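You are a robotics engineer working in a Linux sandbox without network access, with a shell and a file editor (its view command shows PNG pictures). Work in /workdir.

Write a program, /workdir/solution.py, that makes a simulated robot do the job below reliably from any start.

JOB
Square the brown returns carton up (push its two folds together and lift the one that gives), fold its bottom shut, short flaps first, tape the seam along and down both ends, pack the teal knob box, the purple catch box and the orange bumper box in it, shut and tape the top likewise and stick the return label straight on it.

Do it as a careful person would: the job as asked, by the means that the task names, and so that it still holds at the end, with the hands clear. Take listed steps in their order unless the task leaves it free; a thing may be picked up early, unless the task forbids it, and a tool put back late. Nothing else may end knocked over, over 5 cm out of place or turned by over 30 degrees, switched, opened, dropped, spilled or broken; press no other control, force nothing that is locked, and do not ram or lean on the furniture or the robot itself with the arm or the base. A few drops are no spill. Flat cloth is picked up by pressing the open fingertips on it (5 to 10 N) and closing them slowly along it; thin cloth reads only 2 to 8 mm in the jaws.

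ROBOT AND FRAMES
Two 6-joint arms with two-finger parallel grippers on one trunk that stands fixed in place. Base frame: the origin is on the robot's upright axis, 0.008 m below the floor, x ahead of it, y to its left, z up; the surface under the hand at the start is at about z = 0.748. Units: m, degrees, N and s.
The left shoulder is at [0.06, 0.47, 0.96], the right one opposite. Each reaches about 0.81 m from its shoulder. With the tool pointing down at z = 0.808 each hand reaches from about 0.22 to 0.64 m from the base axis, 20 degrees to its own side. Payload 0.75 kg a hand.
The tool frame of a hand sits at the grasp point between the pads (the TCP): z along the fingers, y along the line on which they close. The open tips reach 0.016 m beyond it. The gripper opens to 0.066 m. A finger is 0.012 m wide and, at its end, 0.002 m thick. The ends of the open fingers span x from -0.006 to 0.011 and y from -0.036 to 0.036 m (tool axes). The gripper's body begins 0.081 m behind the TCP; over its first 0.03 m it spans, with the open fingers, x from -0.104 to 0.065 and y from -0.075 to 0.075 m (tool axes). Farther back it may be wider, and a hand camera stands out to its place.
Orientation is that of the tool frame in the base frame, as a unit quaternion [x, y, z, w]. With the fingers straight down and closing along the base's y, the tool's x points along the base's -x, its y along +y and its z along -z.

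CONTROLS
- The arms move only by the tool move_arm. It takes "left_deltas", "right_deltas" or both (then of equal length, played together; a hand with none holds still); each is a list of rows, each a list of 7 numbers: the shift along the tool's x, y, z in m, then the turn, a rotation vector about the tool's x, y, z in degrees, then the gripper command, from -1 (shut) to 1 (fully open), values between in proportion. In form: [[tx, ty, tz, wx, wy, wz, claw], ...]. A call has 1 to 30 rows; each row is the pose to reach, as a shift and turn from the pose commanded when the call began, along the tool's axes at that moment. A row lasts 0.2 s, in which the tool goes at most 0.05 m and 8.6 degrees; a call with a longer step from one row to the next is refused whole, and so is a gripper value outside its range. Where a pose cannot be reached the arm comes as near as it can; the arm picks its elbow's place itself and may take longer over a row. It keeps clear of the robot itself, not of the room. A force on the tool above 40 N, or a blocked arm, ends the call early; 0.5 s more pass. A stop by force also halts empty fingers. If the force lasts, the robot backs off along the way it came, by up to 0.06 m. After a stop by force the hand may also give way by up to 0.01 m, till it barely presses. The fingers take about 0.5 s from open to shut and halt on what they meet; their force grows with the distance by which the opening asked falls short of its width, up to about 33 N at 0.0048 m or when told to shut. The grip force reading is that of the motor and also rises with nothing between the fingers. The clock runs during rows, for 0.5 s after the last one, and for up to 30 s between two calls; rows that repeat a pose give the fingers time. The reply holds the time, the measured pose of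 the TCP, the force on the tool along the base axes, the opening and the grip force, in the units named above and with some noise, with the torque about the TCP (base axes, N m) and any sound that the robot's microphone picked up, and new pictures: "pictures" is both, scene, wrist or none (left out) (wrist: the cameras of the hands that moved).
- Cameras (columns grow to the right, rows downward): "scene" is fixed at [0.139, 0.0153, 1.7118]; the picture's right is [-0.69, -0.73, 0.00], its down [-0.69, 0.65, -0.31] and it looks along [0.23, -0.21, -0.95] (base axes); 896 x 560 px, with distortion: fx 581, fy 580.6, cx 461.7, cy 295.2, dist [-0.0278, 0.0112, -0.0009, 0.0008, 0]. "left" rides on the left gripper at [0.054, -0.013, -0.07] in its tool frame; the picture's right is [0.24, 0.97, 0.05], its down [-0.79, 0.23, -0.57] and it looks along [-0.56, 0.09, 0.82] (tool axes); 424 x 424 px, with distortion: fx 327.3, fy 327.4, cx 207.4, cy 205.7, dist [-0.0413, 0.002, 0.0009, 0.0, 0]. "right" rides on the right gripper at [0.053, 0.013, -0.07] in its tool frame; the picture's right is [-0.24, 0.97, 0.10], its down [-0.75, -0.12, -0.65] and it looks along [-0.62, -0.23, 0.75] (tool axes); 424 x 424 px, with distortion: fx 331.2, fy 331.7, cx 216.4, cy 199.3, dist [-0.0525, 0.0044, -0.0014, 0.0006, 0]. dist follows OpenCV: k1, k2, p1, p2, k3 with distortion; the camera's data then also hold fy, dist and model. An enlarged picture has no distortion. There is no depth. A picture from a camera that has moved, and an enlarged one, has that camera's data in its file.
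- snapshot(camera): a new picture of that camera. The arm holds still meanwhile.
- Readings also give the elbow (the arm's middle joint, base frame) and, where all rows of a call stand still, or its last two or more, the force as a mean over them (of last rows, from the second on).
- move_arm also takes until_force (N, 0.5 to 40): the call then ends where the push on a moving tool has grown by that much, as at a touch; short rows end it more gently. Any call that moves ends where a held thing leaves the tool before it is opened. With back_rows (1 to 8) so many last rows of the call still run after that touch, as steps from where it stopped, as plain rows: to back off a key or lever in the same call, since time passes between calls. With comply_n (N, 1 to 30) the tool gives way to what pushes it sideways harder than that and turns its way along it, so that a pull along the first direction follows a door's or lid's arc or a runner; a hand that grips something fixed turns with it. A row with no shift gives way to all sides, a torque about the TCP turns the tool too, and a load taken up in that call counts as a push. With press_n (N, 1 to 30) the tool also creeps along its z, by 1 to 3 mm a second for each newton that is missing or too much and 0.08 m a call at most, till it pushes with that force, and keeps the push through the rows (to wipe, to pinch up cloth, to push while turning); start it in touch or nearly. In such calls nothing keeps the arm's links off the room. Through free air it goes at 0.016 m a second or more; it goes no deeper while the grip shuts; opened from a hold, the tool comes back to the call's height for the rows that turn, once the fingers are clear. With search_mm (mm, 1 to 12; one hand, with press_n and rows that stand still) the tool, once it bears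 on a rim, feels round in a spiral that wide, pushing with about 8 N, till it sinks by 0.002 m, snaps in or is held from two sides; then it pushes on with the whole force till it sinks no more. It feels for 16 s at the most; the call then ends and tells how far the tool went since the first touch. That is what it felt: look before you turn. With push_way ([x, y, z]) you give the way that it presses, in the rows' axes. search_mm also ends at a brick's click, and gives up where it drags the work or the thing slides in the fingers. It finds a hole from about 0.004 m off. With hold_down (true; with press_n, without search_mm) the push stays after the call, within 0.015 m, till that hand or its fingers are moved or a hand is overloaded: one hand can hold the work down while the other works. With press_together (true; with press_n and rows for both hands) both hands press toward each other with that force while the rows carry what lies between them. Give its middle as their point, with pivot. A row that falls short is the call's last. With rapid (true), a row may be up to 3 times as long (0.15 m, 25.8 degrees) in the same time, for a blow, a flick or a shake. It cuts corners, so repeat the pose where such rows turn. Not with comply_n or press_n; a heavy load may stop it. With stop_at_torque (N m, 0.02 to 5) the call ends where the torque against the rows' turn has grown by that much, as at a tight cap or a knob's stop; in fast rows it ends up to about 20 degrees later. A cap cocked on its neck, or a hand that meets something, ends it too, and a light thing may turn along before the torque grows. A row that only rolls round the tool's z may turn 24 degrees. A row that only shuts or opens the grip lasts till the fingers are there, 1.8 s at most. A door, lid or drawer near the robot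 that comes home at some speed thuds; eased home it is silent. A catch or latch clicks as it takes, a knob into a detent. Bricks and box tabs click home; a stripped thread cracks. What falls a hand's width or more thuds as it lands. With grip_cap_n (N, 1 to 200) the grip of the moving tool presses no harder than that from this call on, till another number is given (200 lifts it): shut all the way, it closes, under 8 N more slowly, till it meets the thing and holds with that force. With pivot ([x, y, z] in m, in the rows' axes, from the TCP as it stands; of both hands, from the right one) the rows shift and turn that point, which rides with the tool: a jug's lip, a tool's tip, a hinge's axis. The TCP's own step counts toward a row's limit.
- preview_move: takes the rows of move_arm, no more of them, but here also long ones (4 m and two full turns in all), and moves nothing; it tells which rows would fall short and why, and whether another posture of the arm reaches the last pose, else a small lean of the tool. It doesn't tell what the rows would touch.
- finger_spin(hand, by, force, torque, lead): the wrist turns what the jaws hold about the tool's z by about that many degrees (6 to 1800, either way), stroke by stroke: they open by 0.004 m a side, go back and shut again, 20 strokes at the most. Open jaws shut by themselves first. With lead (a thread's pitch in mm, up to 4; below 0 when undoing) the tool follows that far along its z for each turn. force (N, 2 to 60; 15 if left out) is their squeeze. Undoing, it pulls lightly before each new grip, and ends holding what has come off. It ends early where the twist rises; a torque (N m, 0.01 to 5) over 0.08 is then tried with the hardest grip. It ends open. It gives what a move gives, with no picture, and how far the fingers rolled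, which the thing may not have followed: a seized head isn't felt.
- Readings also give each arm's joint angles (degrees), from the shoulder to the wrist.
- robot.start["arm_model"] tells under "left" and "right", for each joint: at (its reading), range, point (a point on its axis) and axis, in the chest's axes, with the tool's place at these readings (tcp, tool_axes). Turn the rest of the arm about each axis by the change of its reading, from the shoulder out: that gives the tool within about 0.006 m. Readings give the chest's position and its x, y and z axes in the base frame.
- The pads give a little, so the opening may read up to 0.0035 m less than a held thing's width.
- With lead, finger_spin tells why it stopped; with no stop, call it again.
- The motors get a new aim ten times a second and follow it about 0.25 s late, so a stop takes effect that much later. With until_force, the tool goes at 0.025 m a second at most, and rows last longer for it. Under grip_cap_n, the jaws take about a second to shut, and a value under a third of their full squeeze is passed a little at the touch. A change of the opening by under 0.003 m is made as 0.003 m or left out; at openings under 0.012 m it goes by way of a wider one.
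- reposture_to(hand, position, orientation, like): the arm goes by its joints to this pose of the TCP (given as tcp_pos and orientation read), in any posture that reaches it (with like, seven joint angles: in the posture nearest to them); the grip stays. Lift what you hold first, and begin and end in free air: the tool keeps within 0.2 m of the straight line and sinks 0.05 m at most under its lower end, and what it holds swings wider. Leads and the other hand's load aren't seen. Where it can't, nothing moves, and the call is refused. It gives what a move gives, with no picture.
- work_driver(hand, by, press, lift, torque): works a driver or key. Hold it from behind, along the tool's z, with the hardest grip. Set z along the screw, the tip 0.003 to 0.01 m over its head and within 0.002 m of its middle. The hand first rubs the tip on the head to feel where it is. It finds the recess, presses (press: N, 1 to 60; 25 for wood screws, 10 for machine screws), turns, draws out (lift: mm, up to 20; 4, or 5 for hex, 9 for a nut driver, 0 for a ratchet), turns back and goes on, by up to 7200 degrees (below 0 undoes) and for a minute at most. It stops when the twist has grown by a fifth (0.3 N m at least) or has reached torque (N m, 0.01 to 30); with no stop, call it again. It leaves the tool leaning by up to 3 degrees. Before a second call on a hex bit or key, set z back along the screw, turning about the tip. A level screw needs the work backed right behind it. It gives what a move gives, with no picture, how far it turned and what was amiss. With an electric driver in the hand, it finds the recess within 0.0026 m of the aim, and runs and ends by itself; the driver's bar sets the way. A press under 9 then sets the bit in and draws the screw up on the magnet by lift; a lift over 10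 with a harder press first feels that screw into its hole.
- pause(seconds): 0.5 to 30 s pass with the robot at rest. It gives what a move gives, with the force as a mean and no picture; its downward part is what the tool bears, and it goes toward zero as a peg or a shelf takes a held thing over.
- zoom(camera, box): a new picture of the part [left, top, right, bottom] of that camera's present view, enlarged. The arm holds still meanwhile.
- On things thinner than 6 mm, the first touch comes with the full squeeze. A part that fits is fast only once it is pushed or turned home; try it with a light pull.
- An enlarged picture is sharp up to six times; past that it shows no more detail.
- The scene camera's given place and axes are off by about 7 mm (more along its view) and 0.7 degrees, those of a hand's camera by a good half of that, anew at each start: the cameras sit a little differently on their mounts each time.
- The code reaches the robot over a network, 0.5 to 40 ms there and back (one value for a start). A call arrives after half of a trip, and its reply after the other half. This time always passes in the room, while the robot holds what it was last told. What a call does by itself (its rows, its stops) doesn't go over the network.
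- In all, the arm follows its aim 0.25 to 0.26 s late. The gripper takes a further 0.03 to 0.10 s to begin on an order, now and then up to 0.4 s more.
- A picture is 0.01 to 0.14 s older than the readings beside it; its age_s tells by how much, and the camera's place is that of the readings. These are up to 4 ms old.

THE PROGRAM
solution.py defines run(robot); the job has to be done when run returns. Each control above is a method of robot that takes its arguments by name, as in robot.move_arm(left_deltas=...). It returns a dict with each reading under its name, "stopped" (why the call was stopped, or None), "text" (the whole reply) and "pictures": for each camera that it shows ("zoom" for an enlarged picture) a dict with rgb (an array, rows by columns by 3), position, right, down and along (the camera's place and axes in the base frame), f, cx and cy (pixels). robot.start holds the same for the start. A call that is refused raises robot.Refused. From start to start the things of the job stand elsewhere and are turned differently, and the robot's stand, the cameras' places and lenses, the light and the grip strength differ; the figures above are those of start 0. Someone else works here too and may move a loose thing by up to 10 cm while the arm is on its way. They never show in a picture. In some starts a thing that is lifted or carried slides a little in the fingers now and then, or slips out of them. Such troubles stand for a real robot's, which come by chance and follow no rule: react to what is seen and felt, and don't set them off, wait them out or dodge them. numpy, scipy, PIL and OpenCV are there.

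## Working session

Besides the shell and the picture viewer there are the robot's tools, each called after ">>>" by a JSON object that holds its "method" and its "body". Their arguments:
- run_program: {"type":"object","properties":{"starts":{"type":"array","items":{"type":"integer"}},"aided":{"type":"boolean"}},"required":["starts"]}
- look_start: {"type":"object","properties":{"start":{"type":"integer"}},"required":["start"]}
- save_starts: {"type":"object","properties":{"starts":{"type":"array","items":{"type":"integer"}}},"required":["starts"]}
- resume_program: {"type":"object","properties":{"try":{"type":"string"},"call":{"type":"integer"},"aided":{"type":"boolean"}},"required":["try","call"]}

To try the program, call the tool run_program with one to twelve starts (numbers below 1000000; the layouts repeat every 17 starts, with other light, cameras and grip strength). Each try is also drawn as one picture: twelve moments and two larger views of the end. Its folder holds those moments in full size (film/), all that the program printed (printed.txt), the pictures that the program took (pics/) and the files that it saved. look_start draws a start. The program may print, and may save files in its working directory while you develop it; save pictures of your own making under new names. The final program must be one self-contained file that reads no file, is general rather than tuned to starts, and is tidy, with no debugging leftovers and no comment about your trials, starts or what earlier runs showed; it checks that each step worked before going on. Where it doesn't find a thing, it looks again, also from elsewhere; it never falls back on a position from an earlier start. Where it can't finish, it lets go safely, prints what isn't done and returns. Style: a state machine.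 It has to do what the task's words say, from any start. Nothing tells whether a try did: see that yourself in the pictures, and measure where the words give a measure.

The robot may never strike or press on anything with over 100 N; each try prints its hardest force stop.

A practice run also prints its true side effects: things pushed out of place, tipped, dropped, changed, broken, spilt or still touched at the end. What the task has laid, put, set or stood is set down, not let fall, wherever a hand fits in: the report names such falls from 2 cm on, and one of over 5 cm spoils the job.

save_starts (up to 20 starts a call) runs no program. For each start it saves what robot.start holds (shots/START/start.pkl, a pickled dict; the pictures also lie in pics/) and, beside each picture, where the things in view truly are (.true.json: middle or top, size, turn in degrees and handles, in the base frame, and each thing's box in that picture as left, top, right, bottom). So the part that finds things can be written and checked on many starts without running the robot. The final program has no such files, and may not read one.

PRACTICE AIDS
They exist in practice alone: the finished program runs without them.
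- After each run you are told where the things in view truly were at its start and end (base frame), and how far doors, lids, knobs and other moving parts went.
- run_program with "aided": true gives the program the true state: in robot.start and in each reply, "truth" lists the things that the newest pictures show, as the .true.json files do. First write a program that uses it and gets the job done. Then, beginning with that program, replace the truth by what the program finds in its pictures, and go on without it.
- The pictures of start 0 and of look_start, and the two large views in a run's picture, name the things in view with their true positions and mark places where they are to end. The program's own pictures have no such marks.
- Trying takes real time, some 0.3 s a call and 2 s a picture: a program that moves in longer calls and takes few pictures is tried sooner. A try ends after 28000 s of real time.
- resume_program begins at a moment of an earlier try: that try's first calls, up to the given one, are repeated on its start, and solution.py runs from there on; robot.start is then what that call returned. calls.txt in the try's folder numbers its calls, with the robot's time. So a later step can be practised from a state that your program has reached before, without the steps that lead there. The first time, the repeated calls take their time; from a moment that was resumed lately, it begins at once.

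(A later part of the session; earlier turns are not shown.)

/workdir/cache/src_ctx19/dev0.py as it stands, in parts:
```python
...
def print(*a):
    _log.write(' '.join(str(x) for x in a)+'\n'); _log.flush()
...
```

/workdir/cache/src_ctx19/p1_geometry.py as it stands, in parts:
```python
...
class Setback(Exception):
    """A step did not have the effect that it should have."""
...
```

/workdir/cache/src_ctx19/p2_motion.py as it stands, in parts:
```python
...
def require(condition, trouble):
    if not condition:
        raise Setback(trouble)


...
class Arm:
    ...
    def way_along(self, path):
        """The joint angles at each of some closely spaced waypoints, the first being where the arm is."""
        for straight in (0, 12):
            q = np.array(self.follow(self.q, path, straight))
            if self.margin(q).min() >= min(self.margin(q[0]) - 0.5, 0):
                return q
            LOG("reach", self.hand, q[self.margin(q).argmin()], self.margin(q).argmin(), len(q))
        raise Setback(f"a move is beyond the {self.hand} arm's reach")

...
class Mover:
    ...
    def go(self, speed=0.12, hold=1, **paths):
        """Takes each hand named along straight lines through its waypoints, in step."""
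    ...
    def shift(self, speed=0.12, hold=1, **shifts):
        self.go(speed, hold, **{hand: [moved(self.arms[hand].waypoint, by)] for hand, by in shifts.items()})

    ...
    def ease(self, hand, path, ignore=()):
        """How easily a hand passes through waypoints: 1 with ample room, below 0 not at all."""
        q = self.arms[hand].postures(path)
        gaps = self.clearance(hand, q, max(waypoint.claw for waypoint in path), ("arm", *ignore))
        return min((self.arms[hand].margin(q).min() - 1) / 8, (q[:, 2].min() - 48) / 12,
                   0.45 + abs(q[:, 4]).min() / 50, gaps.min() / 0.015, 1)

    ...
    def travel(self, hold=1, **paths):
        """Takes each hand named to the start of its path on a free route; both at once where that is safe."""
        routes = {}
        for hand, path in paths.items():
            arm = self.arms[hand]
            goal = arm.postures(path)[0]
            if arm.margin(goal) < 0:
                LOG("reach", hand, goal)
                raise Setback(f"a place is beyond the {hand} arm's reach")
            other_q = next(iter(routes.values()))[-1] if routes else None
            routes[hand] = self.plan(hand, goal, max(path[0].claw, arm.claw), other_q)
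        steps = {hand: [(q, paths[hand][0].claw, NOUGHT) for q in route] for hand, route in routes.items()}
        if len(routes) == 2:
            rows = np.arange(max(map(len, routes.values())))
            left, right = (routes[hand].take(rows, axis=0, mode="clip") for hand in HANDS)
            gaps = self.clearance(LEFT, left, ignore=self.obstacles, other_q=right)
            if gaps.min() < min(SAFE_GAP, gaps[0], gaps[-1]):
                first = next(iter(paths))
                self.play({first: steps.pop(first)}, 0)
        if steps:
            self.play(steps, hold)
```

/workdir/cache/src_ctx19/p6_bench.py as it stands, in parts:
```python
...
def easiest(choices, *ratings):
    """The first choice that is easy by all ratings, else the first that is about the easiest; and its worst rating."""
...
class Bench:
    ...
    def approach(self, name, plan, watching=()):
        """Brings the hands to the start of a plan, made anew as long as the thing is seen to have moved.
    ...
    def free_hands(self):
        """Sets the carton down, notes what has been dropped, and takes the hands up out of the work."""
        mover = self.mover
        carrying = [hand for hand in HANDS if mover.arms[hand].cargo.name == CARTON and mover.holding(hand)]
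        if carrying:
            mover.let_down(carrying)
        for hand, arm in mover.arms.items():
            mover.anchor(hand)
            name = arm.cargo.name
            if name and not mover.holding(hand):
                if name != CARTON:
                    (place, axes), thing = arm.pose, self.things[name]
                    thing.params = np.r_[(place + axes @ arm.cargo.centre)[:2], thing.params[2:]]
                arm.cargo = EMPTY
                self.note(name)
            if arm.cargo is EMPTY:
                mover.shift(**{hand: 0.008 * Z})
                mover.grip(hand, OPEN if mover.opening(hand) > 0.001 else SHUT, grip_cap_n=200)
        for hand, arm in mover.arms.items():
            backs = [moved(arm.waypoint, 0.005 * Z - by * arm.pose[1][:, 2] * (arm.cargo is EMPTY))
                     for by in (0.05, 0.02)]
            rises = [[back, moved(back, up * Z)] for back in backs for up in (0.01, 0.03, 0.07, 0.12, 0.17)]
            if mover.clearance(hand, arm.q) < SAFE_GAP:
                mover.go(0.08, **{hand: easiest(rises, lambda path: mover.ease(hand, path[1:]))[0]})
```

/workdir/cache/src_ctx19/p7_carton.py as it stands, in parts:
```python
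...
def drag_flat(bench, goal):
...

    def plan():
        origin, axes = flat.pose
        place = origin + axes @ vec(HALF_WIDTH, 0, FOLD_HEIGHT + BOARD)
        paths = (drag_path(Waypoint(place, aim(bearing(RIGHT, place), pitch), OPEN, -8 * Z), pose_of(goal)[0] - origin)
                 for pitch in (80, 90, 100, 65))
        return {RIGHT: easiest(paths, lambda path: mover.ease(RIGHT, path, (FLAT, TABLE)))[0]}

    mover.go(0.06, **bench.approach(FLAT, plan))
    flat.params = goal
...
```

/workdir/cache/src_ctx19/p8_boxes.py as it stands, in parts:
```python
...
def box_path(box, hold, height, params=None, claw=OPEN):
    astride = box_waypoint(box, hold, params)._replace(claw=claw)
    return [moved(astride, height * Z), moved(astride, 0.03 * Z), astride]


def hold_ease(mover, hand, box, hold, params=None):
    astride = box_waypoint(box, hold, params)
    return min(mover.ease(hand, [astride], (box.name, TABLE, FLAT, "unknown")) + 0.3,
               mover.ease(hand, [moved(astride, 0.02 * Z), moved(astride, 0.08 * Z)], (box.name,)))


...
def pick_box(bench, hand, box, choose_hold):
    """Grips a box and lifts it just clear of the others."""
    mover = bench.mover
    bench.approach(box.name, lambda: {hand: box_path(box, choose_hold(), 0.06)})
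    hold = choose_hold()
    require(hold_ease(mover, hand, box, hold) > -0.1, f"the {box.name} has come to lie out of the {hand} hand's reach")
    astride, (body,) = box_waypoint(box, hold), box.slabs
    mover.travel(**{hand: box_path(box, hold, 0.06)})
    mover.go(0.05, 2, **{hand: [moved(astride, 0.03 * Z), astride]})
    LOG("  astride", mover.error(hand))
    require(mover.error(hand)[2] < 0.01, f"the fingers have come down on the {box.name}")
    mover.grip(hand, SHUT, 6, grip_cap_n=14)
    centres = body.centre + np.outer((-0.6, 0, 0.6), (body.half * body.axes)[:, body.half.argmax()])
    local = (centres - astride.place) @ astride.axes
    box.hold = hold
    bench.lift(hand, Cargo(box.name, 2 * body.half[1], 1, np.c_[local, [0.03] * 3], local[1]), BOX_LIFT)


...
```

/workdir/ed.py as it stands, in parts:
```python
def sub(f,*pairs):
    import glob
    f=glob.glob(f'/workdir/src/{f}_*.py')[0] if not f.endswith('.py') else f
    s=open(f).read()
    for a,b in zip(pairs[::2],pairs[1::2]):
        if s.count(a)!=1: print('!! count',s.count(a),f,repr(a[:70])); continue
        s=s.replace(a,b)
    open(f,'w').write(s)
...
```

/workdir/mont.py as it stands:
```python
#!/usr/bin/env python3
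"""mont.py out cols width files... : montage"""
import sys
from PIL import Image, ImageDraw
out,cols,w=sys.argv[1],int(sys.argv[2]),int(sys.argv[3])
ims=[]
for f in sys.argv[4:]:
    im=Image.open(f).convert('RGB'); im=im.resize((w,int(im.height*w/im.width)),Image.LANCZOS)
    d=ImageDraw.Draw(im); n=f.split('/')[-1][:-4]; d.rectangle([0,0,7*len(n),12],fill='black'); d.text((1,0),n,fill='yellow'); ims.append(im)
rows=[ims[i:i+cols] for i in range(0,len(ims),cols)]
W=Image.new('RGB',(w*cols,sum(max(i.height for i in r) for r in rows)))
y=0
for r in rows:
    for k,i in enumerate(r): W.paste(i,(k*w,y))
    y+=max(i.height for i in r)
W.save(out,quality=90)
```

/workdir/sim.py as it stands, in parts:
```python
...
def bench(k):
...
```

View /workdir/v/a.jpg

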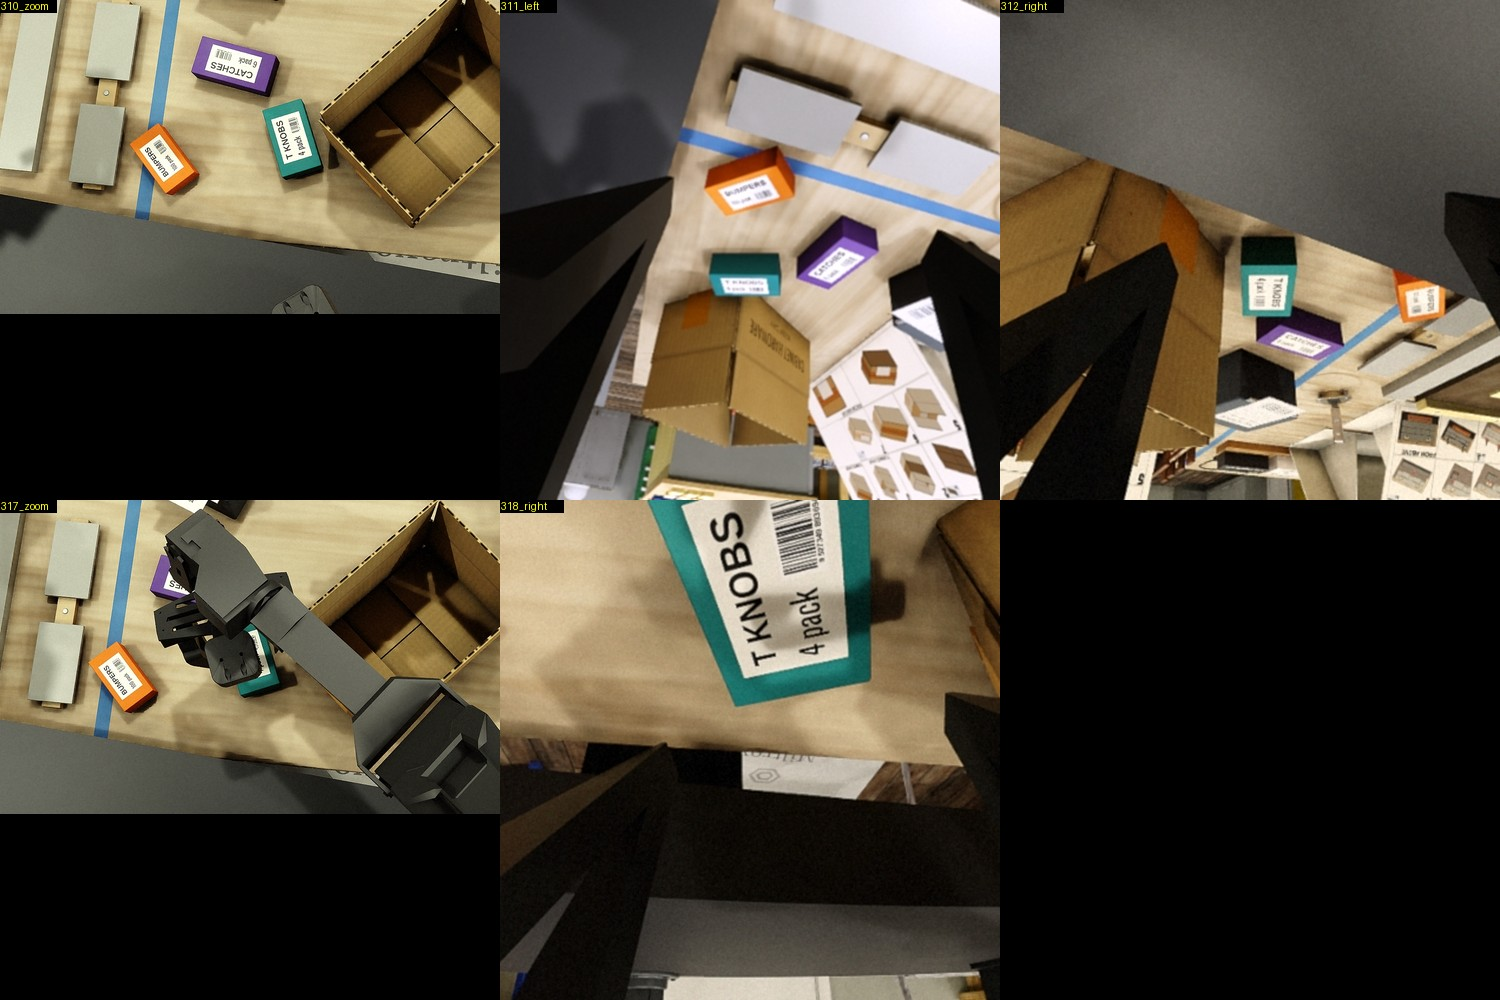

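```bash
cd /workdir; cp cache/final_110.py solution.py; grep -n "class Setback" -A3 src/*.py; cat runs/110_start806/printed.txt; python3 ed.py fold_flap spread_flaps crease_flap
```

```text
src/p1_geometry.py:28:class Setback(Exception):
src/p1_geometry.py-29-    """A step did not have the effect that it should have."""
src/p1_geometry.py-30-
src/p1_geometry.py-31-
Setback in CHECK_TAPE: some tape is missing
Setback in FOLD_SHORT: a short flap is caught
Setback in FOLD_LONG: a flap has sprung back
Setback in FOLD_LONG: a flap has sprung back
Setback in FOLD_LONG: a flap has sprung back
Setback in FOLD_LONG: a flap has sprung back
Setback in FOLD_LONG: a flap has sprung back
Setback in FOLD_LONG: a flap has sprung back
def fold_flap(bench, side):
    mover = bench.mover
    helpers = [LEFT] * bool(side == LONG_FLAPS[0] and bench.things[CARTON].flaps[NEAR_END] < LEVEL)
    holds = bench.approach(CARTON, lambda: {RIGHT: best_fold(mover, bench.things[CARTON], side)[0],
                                            **dict.fromkeys(helpers, holding_path(bench.things[CARTON]))})
    path = holds.pop(RIGHT)
    if helpers:
        mover.go(0.05, left=holds[LEFT])
    mover.go(0.05, 2, right=path[:2])
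    LOG("  hover", mover.error(RIGHT), path[0].axes[2, 2])
    path = mover.corrected(RIGHT, path)
    mover.go(0.05, 2, right=path[1:3])
    TRACE(mover, bench, True, bench.things[CARTON].top())
    require(mover.error(RIGHT)[2] > -0.007 or bench.things[CARTON].flaps[side] > 5,
            "the fingers have missed a flap's edge")
    mover.go(0.05, 2, right=path[3:6])
    TRACE(mover, bench, True, bench.things[CARTON].top())
    if side in SHORT_FLAPS and mover.error(RIGHT) @ bench.things[CARTON].hinge(side)[1][:, 0] > 0.014:
        mover.go(0.05, right=path[4::-1])
        raise Setback("a short flap is caught")
    mover.go(0.05, 2, right=path[6:12])
    TRACE(mover, bench, True, bench.things[CARTON].top())
    mover.go(0.05, 2, right=path[12:])
    bench.note(CARTON, bench.things[CARTON].with_flaps([side], 48))
    if helpers:
        mover.go(0.08, left=holds[LEFT][::-1])
    require(bench.look(CARTON, step_back=True, flaps=[side]).flaps[side] >= HALF_FOLDED, "a flap has sprung back")

def spread_flaps(bench):
    """Bends the long flaps out of the short ones' way; both at once, so that the carton stays where it is."""
    paths = bench.approach(CARTON,
                           lambda: best_pair(bench.mover, spreading_path, SPREADING_STYLES, bench.things[CARTON])[0])
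    bench.mover.go(0.05, 8, **paths)
    TRACE(bench.mover, bench, True, bench.things[CARTON].top())
    bench.mover.go(0.05, **{hand: path[::-1] for hand, path in paths.items()})
    bench.look(CARTON, step_back=True, flaps=LONG_FLAPS)

def crease_flap(bench, side):
    """Creases a folded short flap; returns the angle at which it then rests."""
    mover = bench.mover
    path = bench.approach(CARTON, lambda: {RIGHT: easiest(
        (crease_path(bench.things[CARTON], side, lean) for lean in (0.2, 0.35)),
        lambda path: mover.ease(RIGHT, path, [CARTON]))[0]})[RIGHT]
    mover.go(0.05, 0, right=path[:-1])
    LOG("  crease", mover.error(RIGHT))
    if mover.error(RIGHT)[2] < 0.012:  # else the flap has met a box
        mover.go(0.05, 0, right=path[-1:])
    with contextlib.suppress(Setback):  # the robot takes the flap's giving way for a lost hold
        mover.grip(RIGHT, -0.35, 4)
    mover.wait(1.5)
    TRACE(mover, bench, True, path[0].place)
    mover.grip(RIGHT, path[-2].claw, 1)
    mover.go(0.05, right=path[-2::-1])
    bench.note(CARTON, bench.things[CARTON].with_flaps([side], 92))
    return bench.look(CARTON, step_back=True, flaps=[side]).flaps[side]
```

```bash
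cd /workdir; grep -n "^def \|^[A-Z_, ]* = " src/p7_carton.py | cut -c1-170; cat PIC; ls runs/110_start806/pics | wc -l; grep -n "zoom\|snapshot" runs/110_start806/calls.txt | wc -l; grep -n reposture runs/110_start806/calls.txt | cut -d: -f2 | tr '\n' ';'
```

```text
3:SHEET = Slab(HALF_WIDTH * X, np.eye(3), vec(HALF_WIDTH + HALF_LENGTH, HALF_HEIGHT + FLAP, 0.015))
5:LEFT_OF_SHEET, FAR_LEFT_OF_SHEET = (Slab(-HALF_LENGTH * X, np.eye(3), vec(out, HALF_HEIGHT + FLAP, 0.045))
7:FLAT_CORNER = 2
8:STIFF_CORNER = 25  # from a wider one the carton gives too easily for the hands to feel it
10:SQUEEZE = [(2, 3), (2, 19), (6, 21), (14, 23), (30, 13), (45, 9), (60, 7), (72, 6), (80, 6)]
11:OVERFOLD = [(88, 5, 17), (95, 4, 16), (105, 2.5, 12), (115, 2, 9), (125, 2, 7), (136, 2.5, 6)]
12:EASE_OFF = [(120, 2, 2), (105, 1.5, 1), (88, 0, 0)]
14:SQUEEZE_STYLES = {LEFT: list(itertools.product((0, 0.015, -0.015), (0, 15), (52, 56, 45))),
16:CRAMPED_STYLES = {LEFT: [(0, 0, 62), (-0.02, 0, 62)], RIGHT: [(-0.02, 0, 78)]}
19:def folds(params, corner):
26:def slid(params, by):
30:def squeeze_path(hand, params, start, offset, swing, pitch):
51:def best_squeeze(mover, params, corner, ignore=()):
63:def opening_room(mover, params):
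76:def place_to_open(bench):
109:def drag_path(down, by):
117:def drag_flat(bench, goal):
133:def leave_folds(mover, paths):
144:def pop_open(bench, higher):
194:def bend_creases_on(bench):
218:SLIDE_FORCE, CLAMP_FORCE, CLAMP_OPENING = 6, 10, 0.056
219:WALL_STYLES = {LEFT: [(azimuth, pitch, sense) for pitch in (50, 30, 15) for azimuth in (-60, -85, -40)
223:TURNING_STYLES = {LEFT: [None], RIGHT: WALL_STYLES[RIGHT]}
224:PINCH_STYLES = [(hand, slant, sense, on_way) for hand, slants in ((RIGHT, (15, 25, 0, 40, 52)), (LEFT, (-55, -40)))
226:SWING_OUT = 0.035  # how far the foot of a carton that is stood up may hang out to its left side
229:def pinch_path(carton, goal, slant, sense, on_way, side=LEFT_SIDE):
247:def best_pinch(mover, carton, goal, ignore=()):
255:def standing_ease(bench, carton):
263:def nearest_stand(bench, near, posture, yaws, room, *eases):
279:def next_stand(bench, goal):
293:def carry_by_flap(bench, goal):
311:def fingers_on(point, inward, wish, sense):
322:def on_wall(side, centre, yaw, force, azimuth, pitch, sense):
329:def in_and_out(path):
336:def sliding_path(hand, style, carton, goal, walls):
342:def turning_path(hand, style, carton):
363:def best_pair(mover, way, styles, *details, ignore=()):
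372:def best_slide(mover, carton, goal, ignore=()):
378:def next_stage(mover, carton, goal, ignore=()):
385:def better_slid(mover, carton, goal):
393:def sliding_room(carton, goal):
398:def turning_room(carton):
403:def turning_spot(bench, carton):
411:def carry_between(bench, paths, checks):
435:def slide(bench, goal):
443:def turn_over(bench):
454:UNFOLDED, HALF_FOLDED, FOLDED = 10, 38, 83  # least angles at which a flap rests once it is bent, folded and creased
455:LEVEL = 88  # a short flap that rests higher may jam the first long one
456:SPREADING_STYLES = {LEFT: [(azimuth, pitch) for pitch in (45, 35, 30) for azimuth in (0, -12)],
458:CREASED = {FAR_END: FOLDED, NEAR_END: 68}  # what is enough, as the near flap can be held down
461:def fold_path(carton, side, tilt, roll):
480:def crease_path(carton, side, lean):
491:def holding_path(carton):
497:def spreading_path(hand, style, carton):
509:def best_fold(mover, carton, side):
514:def fold_flap(bench, side):
543:def spread_flaps(bench):
553:def crease_flap(bench, side):
#!/usr/bin/env python3
# PIC run call... : paths of the pictures taken by these calls
import sys,glob
r=glob.glob('/workdir/runs/'+sys.argv[1].replace('_','_start'))[0]
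pics=[p for p in sorted(glob.glob(r+'/pics/*.png'),key=lambda p:int(p.split('/')[-1].split('_')[0])) if '/000_' not in p]
calls=[int(l.split()[0]) for l in open(r+'/calls.txt') if l.split()[3] in('snapshot','zoom')]
print(*[pics[calls.index(int(c))] for c in sys.argv[2:]])
624
309
1 0.8 s reposture_to;2 1.5 s reposture_to;201 447.1 s reposture_to;318 650.6 s reposture_to;321 653.6 s reposture_to;524 1060.6 s reposture_to;527 1063.7 s reposture_to;625 1261.7 s reposture_to;628 1264.7 s reposture_to;648 1298.9 s reposture_to;651 1301.9 s reposture_to;671 1335.7 s reposture_to;674 1338.7 s reposture_to;694 1372.4 s reposture_to;697 1375.4 s reposture_to;731 1437.5 s reposture_to;734 1440.6 s reposture_to;754 1479.5 s reposture_to;757 1482.5 s reposture_to;
```

```bash
cd /workdir; sed -n 452,513p src/p7_carton.py; awk '$1>=515 && $1<=790 && $4=="zoom"{printf "%s ",$1}' runs/110_start806/calls.txt; Z=$(awk '$1>=515 && $1<=790 && $4=="zoom"{printf "%s ",$1}' runs/110_start806/calls.txt); python3 mont.py v/a.jpg 7 250 $(./PIC 110_806 $Z)
```

```text
# ---------------------------------------------------------------- folding its flaps

UNFOLDED, HALF_FOLDED, FOLDED = 10, 38, 83  # least angles at which a flap rests once it is bent, folded and creased
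LEVEL = 88  # a short flap that rests higher may jam the first long one
SPREADING_STYLES = {LEFT: [(azimuth, pitch) for pitch in (45, 35, 30) for azimuth in (0, -12)],
                    RIGHT: [(90, 62), (0, 90)]}
CREASED = {FAR_END: FOLDED, NEAR_END: 68}  # what is enough, as the near flap can be held down


def fold_path(carton, side, tilt, roll):
    """The shut fingertips press on a flap's edge, draw it inward along its arc and let it rise again.

    Fingers that must be tilted outward to reach the edge are set upright on the way.
    """
    hinge, axes = carton.hinge(side)
    out, start = axes[:, 0], min(carton.flaps[side], 60)

    def on_edge(angle):
        hand = aim(azimuth_of(out), 90 - np.interp(angle, (0, 50), (tilt, min(tilt, 0))), roll)
        tip = hinge + axes @ turn(1, -angle) @ vec(BOARD / 2, 0, FLAP) + np.interp(angle, (35, 80), (0, 0.003)) * out
        force = -np.interp(angle, (20, 60), (11, 4.2)) * Z - np.interp(angle - start, (0, 10, 35), (0, 2.5, 0)) * out
        return Waypoint(tip - hand @ PAD_MIDDLE, hand, SHUT, force)

    path = [on_edge(angle) for angle in np.linspace(start, 98 if side in SHORT_FLAPS else 95, 10)]
    return [moved(path[0], 0.025 * Z), moved(path[0], 0.005 * Z), *path,
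            *(moved(on_edge(angle), up * Z) for angle, up in ((70, 0), (50, 0.002), (45, 0.035)))]


def crease_path(carton, side, lean):
    """The open fingers go down astride an end wall, along its flap's arc, and pinch the flap against it."""
    hinge, axes = carton.hinge(side)
    out = axes[:, 0]
    hand = frame(0.27 * out + lean * carton.across - Z, -carton.along)
    middle = hinge - 0.014 * out + 0.025 * carton.across
    return [Waypoint(middle + height * Z + outward * out, hand, claw) for height, outward, claw in
            ((0.1, 0.016, OPEN), (0.046, 0.016, OPEN), (0.026, 0.005, OPEN), (0.005, 0.001, OPEN), (-0.02, 0, OPEN),
             (-0.03, 0, 0.4), (-0.038, 0.003, 0.1))]


def holding_path(carton):
    """The left fingertips hold the near flap down, beside the way of the first long one."""
    down = Waypoint(carton.top(-0.078, 0.03, -0.009), aim(carton.yaw - 6, 35), SHUT, -2 * Z)
    return [moved(down, 0.06 * Z - 0.05 * carton.along), moved(down, 0.025 * Z), down]


def spreading_path(hand, style, carton):
    """The shut fingertips go down inside the long flap on their own side and bend it outward."""
    side = LEFT_SIDE if hand == LEFT else RIGHT_SIDE
    hinge, axes = carton.hinge(side)
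    fingers = turn(2, carton.yaw) @ aim(*style)
    foot = hinge - 0.05 * carton.along - fingers @ PAD_MIDDLE
    inside, bent = (Waypoint(foot + axes @ turn(1, -angle) @ vec(-gap, 0, FLAP - 0.014), fingers, SHUT,
                             force * axes[:, 0])
                    for angle, gap, force in ((carton.flaps[side], 0.019, 0), (-17, 0.006, 3.5)))
    return [moved(inside, 0.05 * Z), inside, bent]


def best_fold(mover, carton, side):
    paths = (fold_path(carton, side, tilt, roll) for tilt in (0, -6, 6, -12, 10, 14, 18, 22) for roll in (180, 0))
    return easiest(paths, lambda path: mover.ease(RIGHT, path[::2], (FLAT, CARTON)) + 0.15)


518 531 535 541 546 554 559 568 573 581 586 594 598 609 614 622 632 637 645 655 660 668 678 683 691 701 705 714 720 728 738 743 751 761 766 774 779 787 790 
```

View /workdir/v/a.jpg

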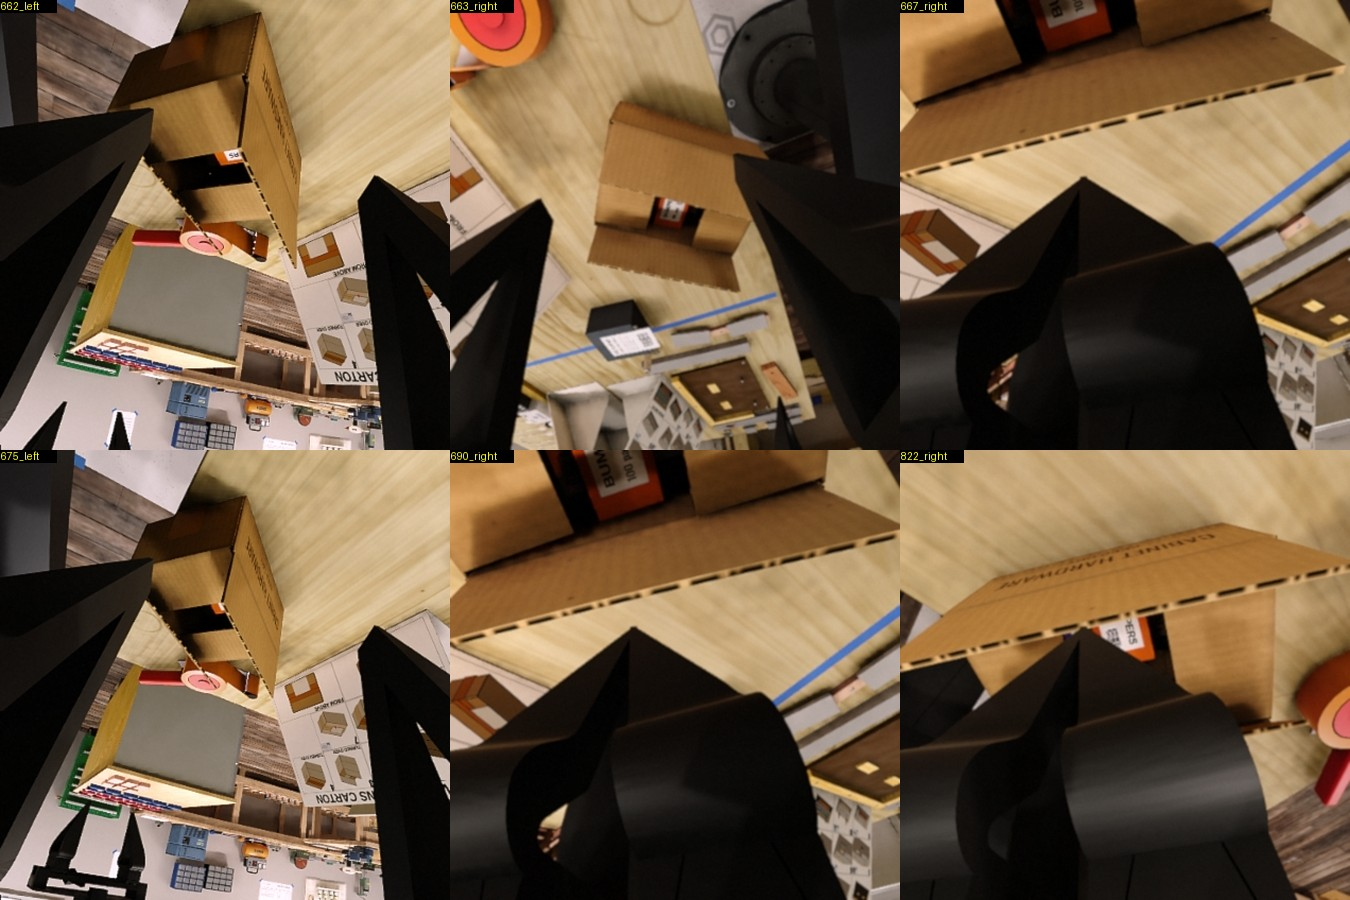

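```bash
cd /workdir; sed -n 608,626p runs/110_start806/calls.txt | tr '\n' ';'; python3 mont.py v/a.jpg 3 450 $(./PIC 110_806 610 611 615 623 638 767); cat > solution.py <<'E'
def run(robot):
    s = robot.start
    print(s['right_tcp_pos'], s['right_orientation'], s['right_force'])
    robot.snapshot(camera='right')
    robot.snapshot(camera='scene')
E
```

```text
608 1232.4 s move_arm;609 1232.4 s zoom;610 1232.5 s snapshot;611 1232.5 s snapshot;612 1238.2 s move_arm;613 1241.1 s move_arm;614 1241.2 s zoom;615 1241.2 s snapshot;616 1244.0 s move_arm;617 1246.3 s move_arm;618 1248.5 s move_arm;619 1251.8 s move_arm;620 1255.0 s move_arm;621 1258.8 s move_arm;622 1258.8 s zoom;623 1258.9 s snapshot;624 1258.9 s snapshot;625 1261.7 s reposture_to;626 1262.6 s move_arm;
```

View /workdir/v/a.jpg

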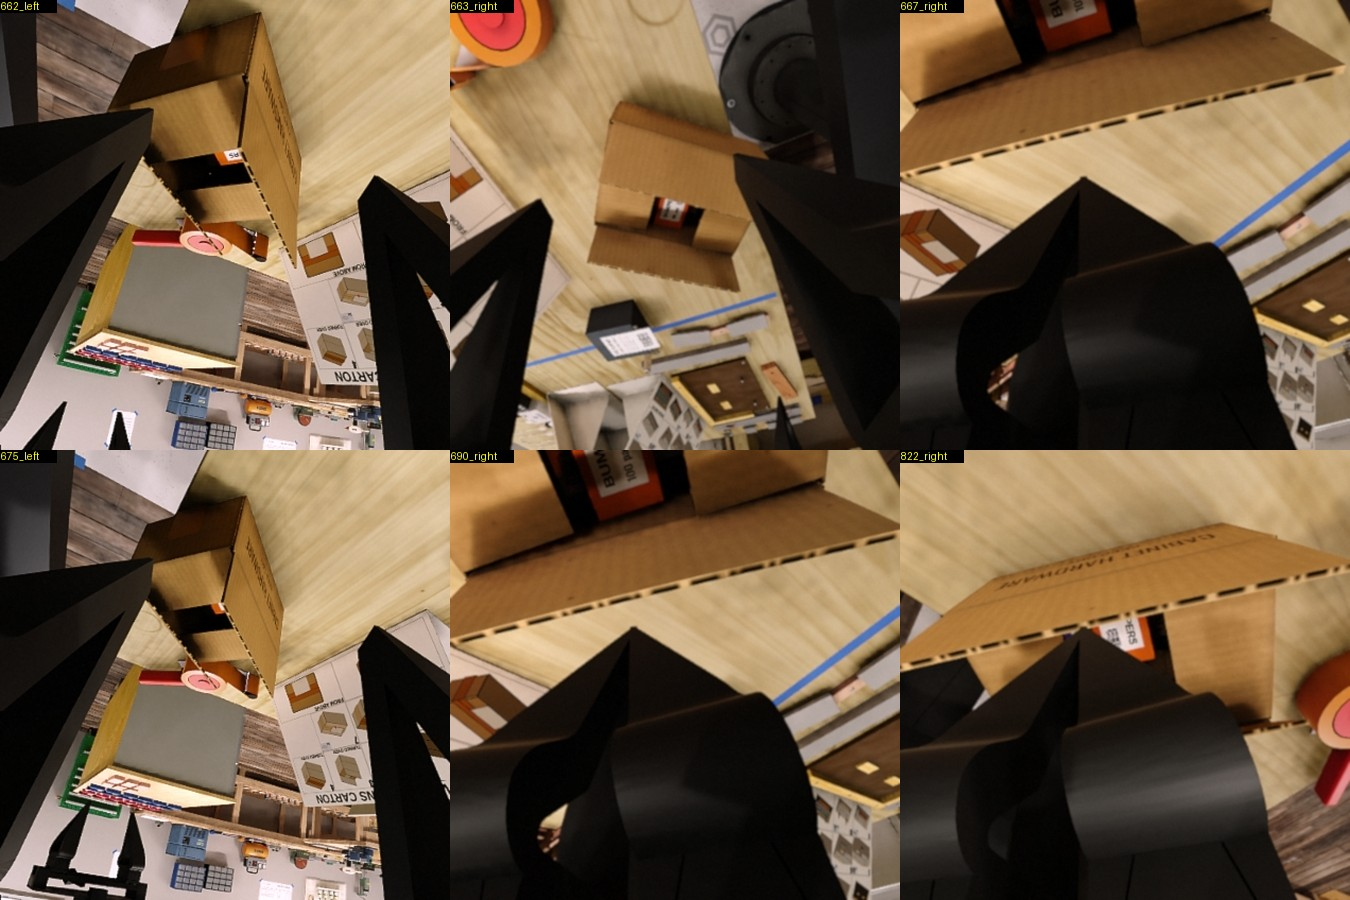

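>>> {"method": "resume_program", "body": {"try": "110_start806", "call": 618}}

```text
start 806: the program ran to its end; ended at 1249 s after 2 calls; force stops 0; side effects: none; picture: runs/112_start806/film.png
truly, at the start (base frame, m): brown returns carton middle [0.413, -0.122, 0.738], turned -74.0 degrees; teal knob box middle [0.402, 0.063, 0.754], turned 118.0 degrees; brown returns carton inside top [0.371, -0.135, 0.815], turned -74.0 degrees; purple catch box middle [0.505, 0.095, 0.753], turned -105.0 degrees; orange bumper box middle [0.451, 0.188, 0.751], turned -95.0 degrees; return label middle [0.665, 0.141, 0.812], turned -98.0 degrees; brown returns carton left bottom flap middle [0.322, -0.113, 0.745], turned to 0.0 degrees (shut 90.0, open 0.0); brown returns carton front bottom flap middle [0.328, -0.148, 0.738], turned to 0.0 degrees (shut 90.0, open 0.0); brown returns carton left wall middle [0.403, -0.089, 0.745], turned to 2.0 degrees (shut 90.0, open 0.0); brown returns carton back bottom flap middle [0.371, -0.291, 0.747], turned to 0.0 degrees (shut 90.0, open 0.0); door panel middle [0.425, 0.292, 0.752], turned -2.0 degrees; brown returns carton left top flap middle [0.485, -0.065, 0.745], turned to 0.0 degrees (shut 90.0, open 0.0); brown returns carton back wall middle [0.456, -0.266, 0.747], turned to 178.0 degrees (shut 90.0, open 0.0); brown returns carton front top flap middle [0.499, -0.097, 0.738], turned to 0.0 degrees (shut 90.0, open 0.0); brown returns carton back top flap middle [0.541, -0.241, 0.747], turned to 0.0 degrees (shut 90.0, open 0.0); door panel middle [0.57, 0.275, 0.752], turned -16.0 degrees
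truly, at the end (base frame, m): brown returns carton middle [0.458, -0.102, 0.789], turned -43.0 degrees; teal knob box middle [0.447, -0.158, 0.761], turned 48.0 degrees; purple catch box middle [0.398, -0.125, 0.76], turned -132.0 degrees; orange bumper box middle [0.43, -0.136, 0.792], turned -131.0 degrees; return label middle [0.665, 0.141, 0.812], turned -98.0 degrees; brown returns carton front top flap middle [0.458, -0.102, 0.878], turned to 0.3 degrees (shut 90.0, open 0.0); brown returns carton back top flap middle [0.376, -0.198, 0.867], turned to 44.6 degrees (shut 90.0, open 0.0); brown returns carton left top flap middle [0.355, -0.109, 0.839], turned to 84.3 degrees (shut 90.0, open 0.0); brown returns carton right top flap middle [0.461, -0.211, 0.833], turned to 94.0 degrees (shut 90.0, open 0.0); brown returns carton back wall middle [0.357, -0.218, 0.789], turned to 92.2 degrees (shut 90.0, open 0.0); brown returns carton left wall middle [0.326, -0.084, 0.789], turned to 87.8 degrees (shut 90.0, open 0.0); brown returns carton right wall middle [0.49, -0.236, 0.789], turned to 87.8 degrees (shut 90.0, open 0.0); brown returns carton front bottom flap middle [0.432, -0.13, 0.738], turned to 90.0 degrees (shut 90.0, open 0.0); brown returns carton right bottom flap middle [0.461, -0.211, 0.742], turned to 89.7 degrees (shut 90.0, open 0.0); brown returns carton back bottom flap middle [0.383, -0.19, 0.738], turned to 90.0 degrees (shut 90.0, open 0.0); red tape gun middle [0.487, -0.477, 0.765], turned 41.0 degrees
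truly, parts that move: brown returns carton left bottom flap turns from 90 (shut) to 0 (open) degrees: 0 at the start, -1.5 to 137.7 on the way, 89.7 at the end; brown returns carton front bottom flap turns from 90 (shut) to 0 (open) degrees: 0 at the start, -2.2 to 90.9 on the way, 90 at the end; brown returns carton left wall turns from 90 (shut) to 0 (open) degrees: 2 at the start, 2 to 135 on the way, 87.8 at the end; brown returns carton back bottom flap turns from 90 (shut) to 0 (open) degrees: 0 at the start, -5.7 to 90.3 on the way, 90 at the end; brown returns carton left top flap turns from 90 (shut) to 0 (open) degrees: 0 at the start, -0.5 to 123 on the way, 84.3 at the end; brown returns carton back wall turns from 90 (shut) to 0 (open) degrees: 178 at the start, 45 to 178 on the way, 92.2 at the end; brown returns carton front top flap turns from 90 (shut) to 0 (open) degrees: 0 at the start, -14.4 to 18 on the way, 0.3 at the end; brown returns carton back top flap turns from 90 (shut) to 0 (open) degrees: 0 at the start, -22.8 to 90.4 on the way, 44.6 at the end
[0.4345, -0.1248, 0.9113] [-0.437, 0.899, -0.003, 0.032] [11.2, 10.3, -1.9]
```

```bash
cd /workdir; cp solution.py cache/trivial.py; cp cache/final_110.py solution.py; ls runs/112*/pics; python3 mont.py v/a.jpg 2 700 $(ls runs/112*/pics/*.png | tail -2)
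```

```text
672_right.json
672_right.png
673_scene.json
673_scene.png
```

View /workdir/v/a.jpg

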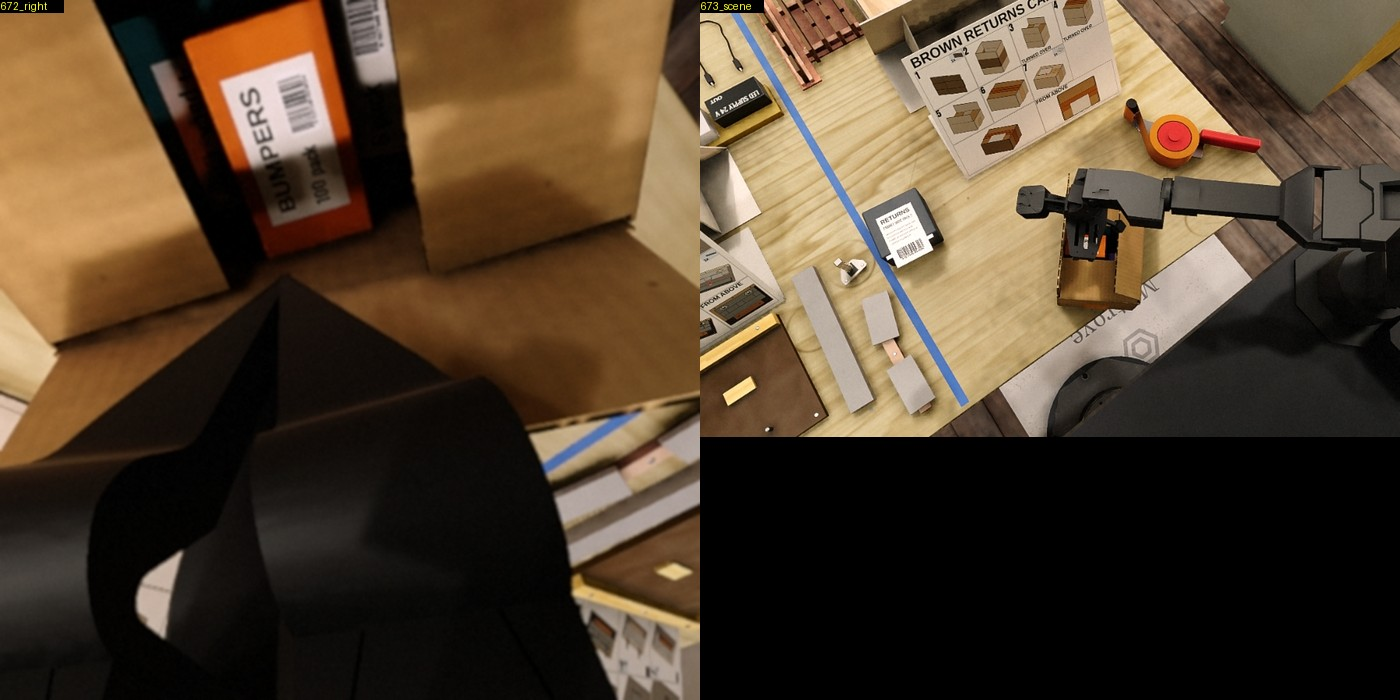

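```bash
cd /workdir; cat build.sh; cat src/q_run.py; ls exp | tr '\n' ' '; grep -n "BROAD_FACE" src/*.py | head; sed -n '/^FACES/,+3p' src/p5_things.py
```

```text
#!/bin/bash
# build.sh STOPSTATE [state.pkl] [extra.py] -> solution.py (dev)
cd /workdir; cat src/p?_*.py src/p9?_*.py src/harness.py > solution.py
python3 -c "
import sys,zlib,base64
print('STATE =', repr(base64.b64encode(zlib.compress(open(sys.argv[1],'rb').read()))) if len(sys.argv)>1 and sys.argv[1]!='-' else None)" $2 >> solution.py
echo "STOP = '$1'" >> solution.py
cat exp/dev.py $3 >> solution.py; python3 -m py_compile solution.py
def run(robot):
    job, state = Job(robot), State.SURVEY
    while state is not State.DONE:
        state = job.advance(state)
    if job.to_do:
        print("Not done:", ", ".join(WORDING.get(task, task) for task in job.to_do))
ba.py c1.py dev.py e1.py e10.py e11.py e12.py e13.py e14.py e15.py e16.py e17.py e18.py e19.py e2.py e20.py e21.py e22.py e23.py e24.py e25.py e26.py e27.py e28.py e3.py e4.py e5.py e6.py e7.py e8.py e9.py fric.py g1.py kp.py probe.py t.py t_523.py t_523b.py t_523c.py t_bear.py t_carton.py t_ends.py t_face.py t_find.py t_gap.py t_gun.py t_gun2.py t_incarton.py t_label.py t_lay.py t_left.py t_open.py t_open2.py t_packed.py t_right.py t_spread.py t_walls.py x.py x1.py x2.py x3.py src/p5_things.py:19:BROAD_FACE, *_ = FACES = (0, 1, 2), (0, 2, 1), (1, 2, 0)  # that a small box may rest on
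src/p5_things.py:164:        self.size, self.face = size, BROAD_FACE
src/p8_boxes.py:179:    require(bench.look(box.name, step_back=True).face == BROAD_FACE, f"the {box.name} has not tipped over")
src/p8_boxes.py:251:    if box.face != BROAD_FACE:
src/p8_boxes.py:261:    require(box.face == BROAD_FACE, f"the {box.name} does not lie flat in the hand")
```

```bash
cd /workdir; cat exp/dev.py; cat exp/t_spread.py; sed -n 14,22p src/p5_things.py; sed -n 160,200p src/p5_things.py
```

```text
_sb = Job.set_back
def _sb2(job, state, e):
    LOG('FAIL', '<'.join(f.name for f in traceback.extract_tb(e.__traceback__)[:0:-1] if f.name not in ('play', '_play2', 'require')), repr(e)[:150]); job.bench.eyes.scene(vec(0.42, -0.15, 0.8), 0.4); LOG('T')
    if not isinstance(e, (Setback, job.mover.robot.Refused)): LOG(traceback.format_exc()[-400:]); return State.DONE
    return _sb(job, state, e)
Job.set_back = _sb2
def run(robot):
    robot = Spy(robot)
    if STATE: tag, job = RESTORE(robot); state = State[tag]
    else: job, state = Job(robot), State.SURVEY
    for _ in range(170):
        SAVE(state.name, job)
        if state.name in (STOP, 'DONE'): break
        state = job.advance(state)
    LOG('TODO', job.to_do)
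def print(*a): LOG('PRINT', *a)
exec(open('/workdir/sim.py').read())
import re
r0=bench(0)
seen=set(); S=[(90,65),(90,58),(45,70),(0,90),(0,75),(-45,90),(-45,100),(-90,90)]; R=[]
for d in sorted(glob.glob('runs/09[2-4]_*'))[::-1]:
    k=int(d.split('start')[1])%17
    if k in seen: continue
    seen.add(k); done=set()
    for n in re.findall(r'\[(\d+) \d+\] ==== STATE FOLD_SHORT',open(d+'/log.txt').read()):
        j=state(f'{d}/state_{int(n):03d}.pkl'); c=j.carton; m=j.mover
        if c.posture in done: continue
        done.add(c.posture); row=[]
        for h in HANDS: m.arms[h].claw=SHUT
        for s in S:
            P,e=best_pair(m,spreading_path,{LEFT:SPREADING_STYLES[LEFT],RIGHT:[s]},c)
            Q={h:m.arms[h].postures(P[h]) for h in HANDS}
            row.append((e,1000*m.clearance(LEFT,Q[LEFT],ignore=m.obstacles,other_q=Q[RIGHT]).min()))
        R.append(row)
R=np.array(R)
for i,s in enumerate(S): print(s,np.percentile(R[:,i,0],(0,20,50)).round(2),np.percentile(R[:,i,1],(0,20,50)).round())
GUN_HALF_THICKNESS = 0.029
GUN_HANDLE = Slab(vec(-0.093, -0.017, 0), np.eye(3), vec(0.06, 0.011, 0.015))
GUN_ROLL, GUN_ROLLER = vec(0.036, 0.009, 0), vec(0.141, -0.051, 0)
ROLL_RADIUS, ROLLER_RADIUS = 0.054, 0.012

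BROAD_FACE, *_ = FACES = (0, 1, 2), (0, 2, 1), (1, 2, 0)  # that a small box may rest on


def pose_of(params):
    """A small box. Its face tells which of its length, width and thickness run along its x, y and z."""

    def __init__(self, name, size, hue):
        super().__init__(name, scaled_box(size), size[2], range(0, 180, 5), hue)
        self.size, self.face = size, BROAD_FACE

    def rest_on(self, face):
        self.face, self.model, self.top = face, scaled_box(self.size[list(face)]), self.size[face[2]]

    def find(self, views, table, others):
        """Unless it is plainly seen on the face that it was on, it may have tumbled onto another."""
        face, params = self.face, self.params
        best = super().find(views, table, others), face, self.params
        for other in FACES:
            if other != face and best[0] < 1.3 * self.enough:
                self.rest_on(other)
                self.params = params
                if (support := super().find(views, table, others)) > 1.15 * max(best[0], self.enough):
                    best = support, other, self.params
        support, face, self.params = best
        self.rest_on(face)
        return support


FLAT = "flat carton"
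GUN, LABEL, GUIDE = FIXTURES = ("tape gun", "return label", "leaflet")
TEAL, PURPLE, ORANGE = BOXES = ("teal knob box", "purple catch box", "orange bumper box")


def things_of_the_job():
    return {thing.name: thing for thing in (
        Thing(FLAT, rigid(flat_shape()), 0.008, np.arange(-135, -44, 1.2), enough=0.22, stray=0.14),
        Thing(GUN, rigid(assemble([GUN_SHAPE], GUN_HALF_THICKNESS * Z)), 0.052, range(-90, 91, 2), enough=0.26),
        Thing(LABEL, rigid(feeder_shape()), LABEL_HEIGHT, range(-60, 61, 3), enough=0.35, stray=0.14),
        Thing(GUIDE, rigid(sheet_outline(LEAFLET, (12, 40))), 0.002, np.arange(-25, 26, 1.2), enough=0.24,
              least_x=0.45),
        Box(TEAL, vec(0.09, 0.052, 0.036), (178, 24)),
        Box(PURPLE, vec(0.1, 0.05, 0.034), (278, 36)),
        Box(ORANGE, vec(0.08, 0.045, 0.03), (27, 18)))}
```

```bash
cd /workdir; cat > _e.py <<'E'
from ed import *
sub('p1', '''    """A step did not have the effect that it should have."""
''', '''    """A step did not have the effect that it should have."""


class OutOfReach(Setback):
    """A move was not begun, because an arm could not have made it."""
''')
sub('p2', 'raise Setback(f"a move is beyond', 'raise OutOfReach(f"a move is beyond', 'raise Setback(f"a place is beyond', 'raise OutOfReach(f"a place is beyond')
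sub('p5', 'BROAD_FACE, *_ = FACES = (0, 1, 2), (0, 2, 1), (1, 2, 0)  # that a small box may rest on', 'FACES = (0, 1, 2), (0, 2, 1), (1, 2, 0)  # that a small box may rest on\nBROAD_FACE = FACES[0]')
sub('p6', '''        """Sets the carton down, notes what has been dropped, and takes the hands up out of the work."""
''', '''        """Sets the carton down, notes what has been dropped, and takes the hands up out of the work.

        An arm that is too far stretched to rise leaves on its next planned route instead.
        """
''', '''                mover.shift(**{hand: 0.008 * Z})
''', '''                with contextlib.suppress(OutOfReach):
                    mover.shift(**{hand: 0.008 * Z})
''', '''                mover.go(0.08, **{hand: easiest(rises, lambda path: mover.ease(hand, path[1:]))[0]})
''', '''                with contextlib.suppress(OutOfReach):
                    mover.go(0.08, **{hand: easiest(rises, lambda path: mover.ease(hand, path[1:]))[0]})
''')
sub('p8', '''    bench.approach(box.name, lambda: {hand: box_path(box, choose_hold(), 0.06)})
    hold = choose_hold()
    require(hold_ease(mover, hand, box, hold) > -0.1, f"the {box.name} has come to lie out of the {hand} hand's reach")
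''', '''
    def plan():
        require(hold_ease(mover, hand, box, choose_hold()) > -0.1, f"the {box.name} is beyond the {hand} hand's reach")
        return {hand: box_path(box, choose_hold(), 0.06)}

    bench.approach(box.name, plan)
    hold = choose_hold()
''')
E
./B MAKE_ROOM
```

```text
built
```

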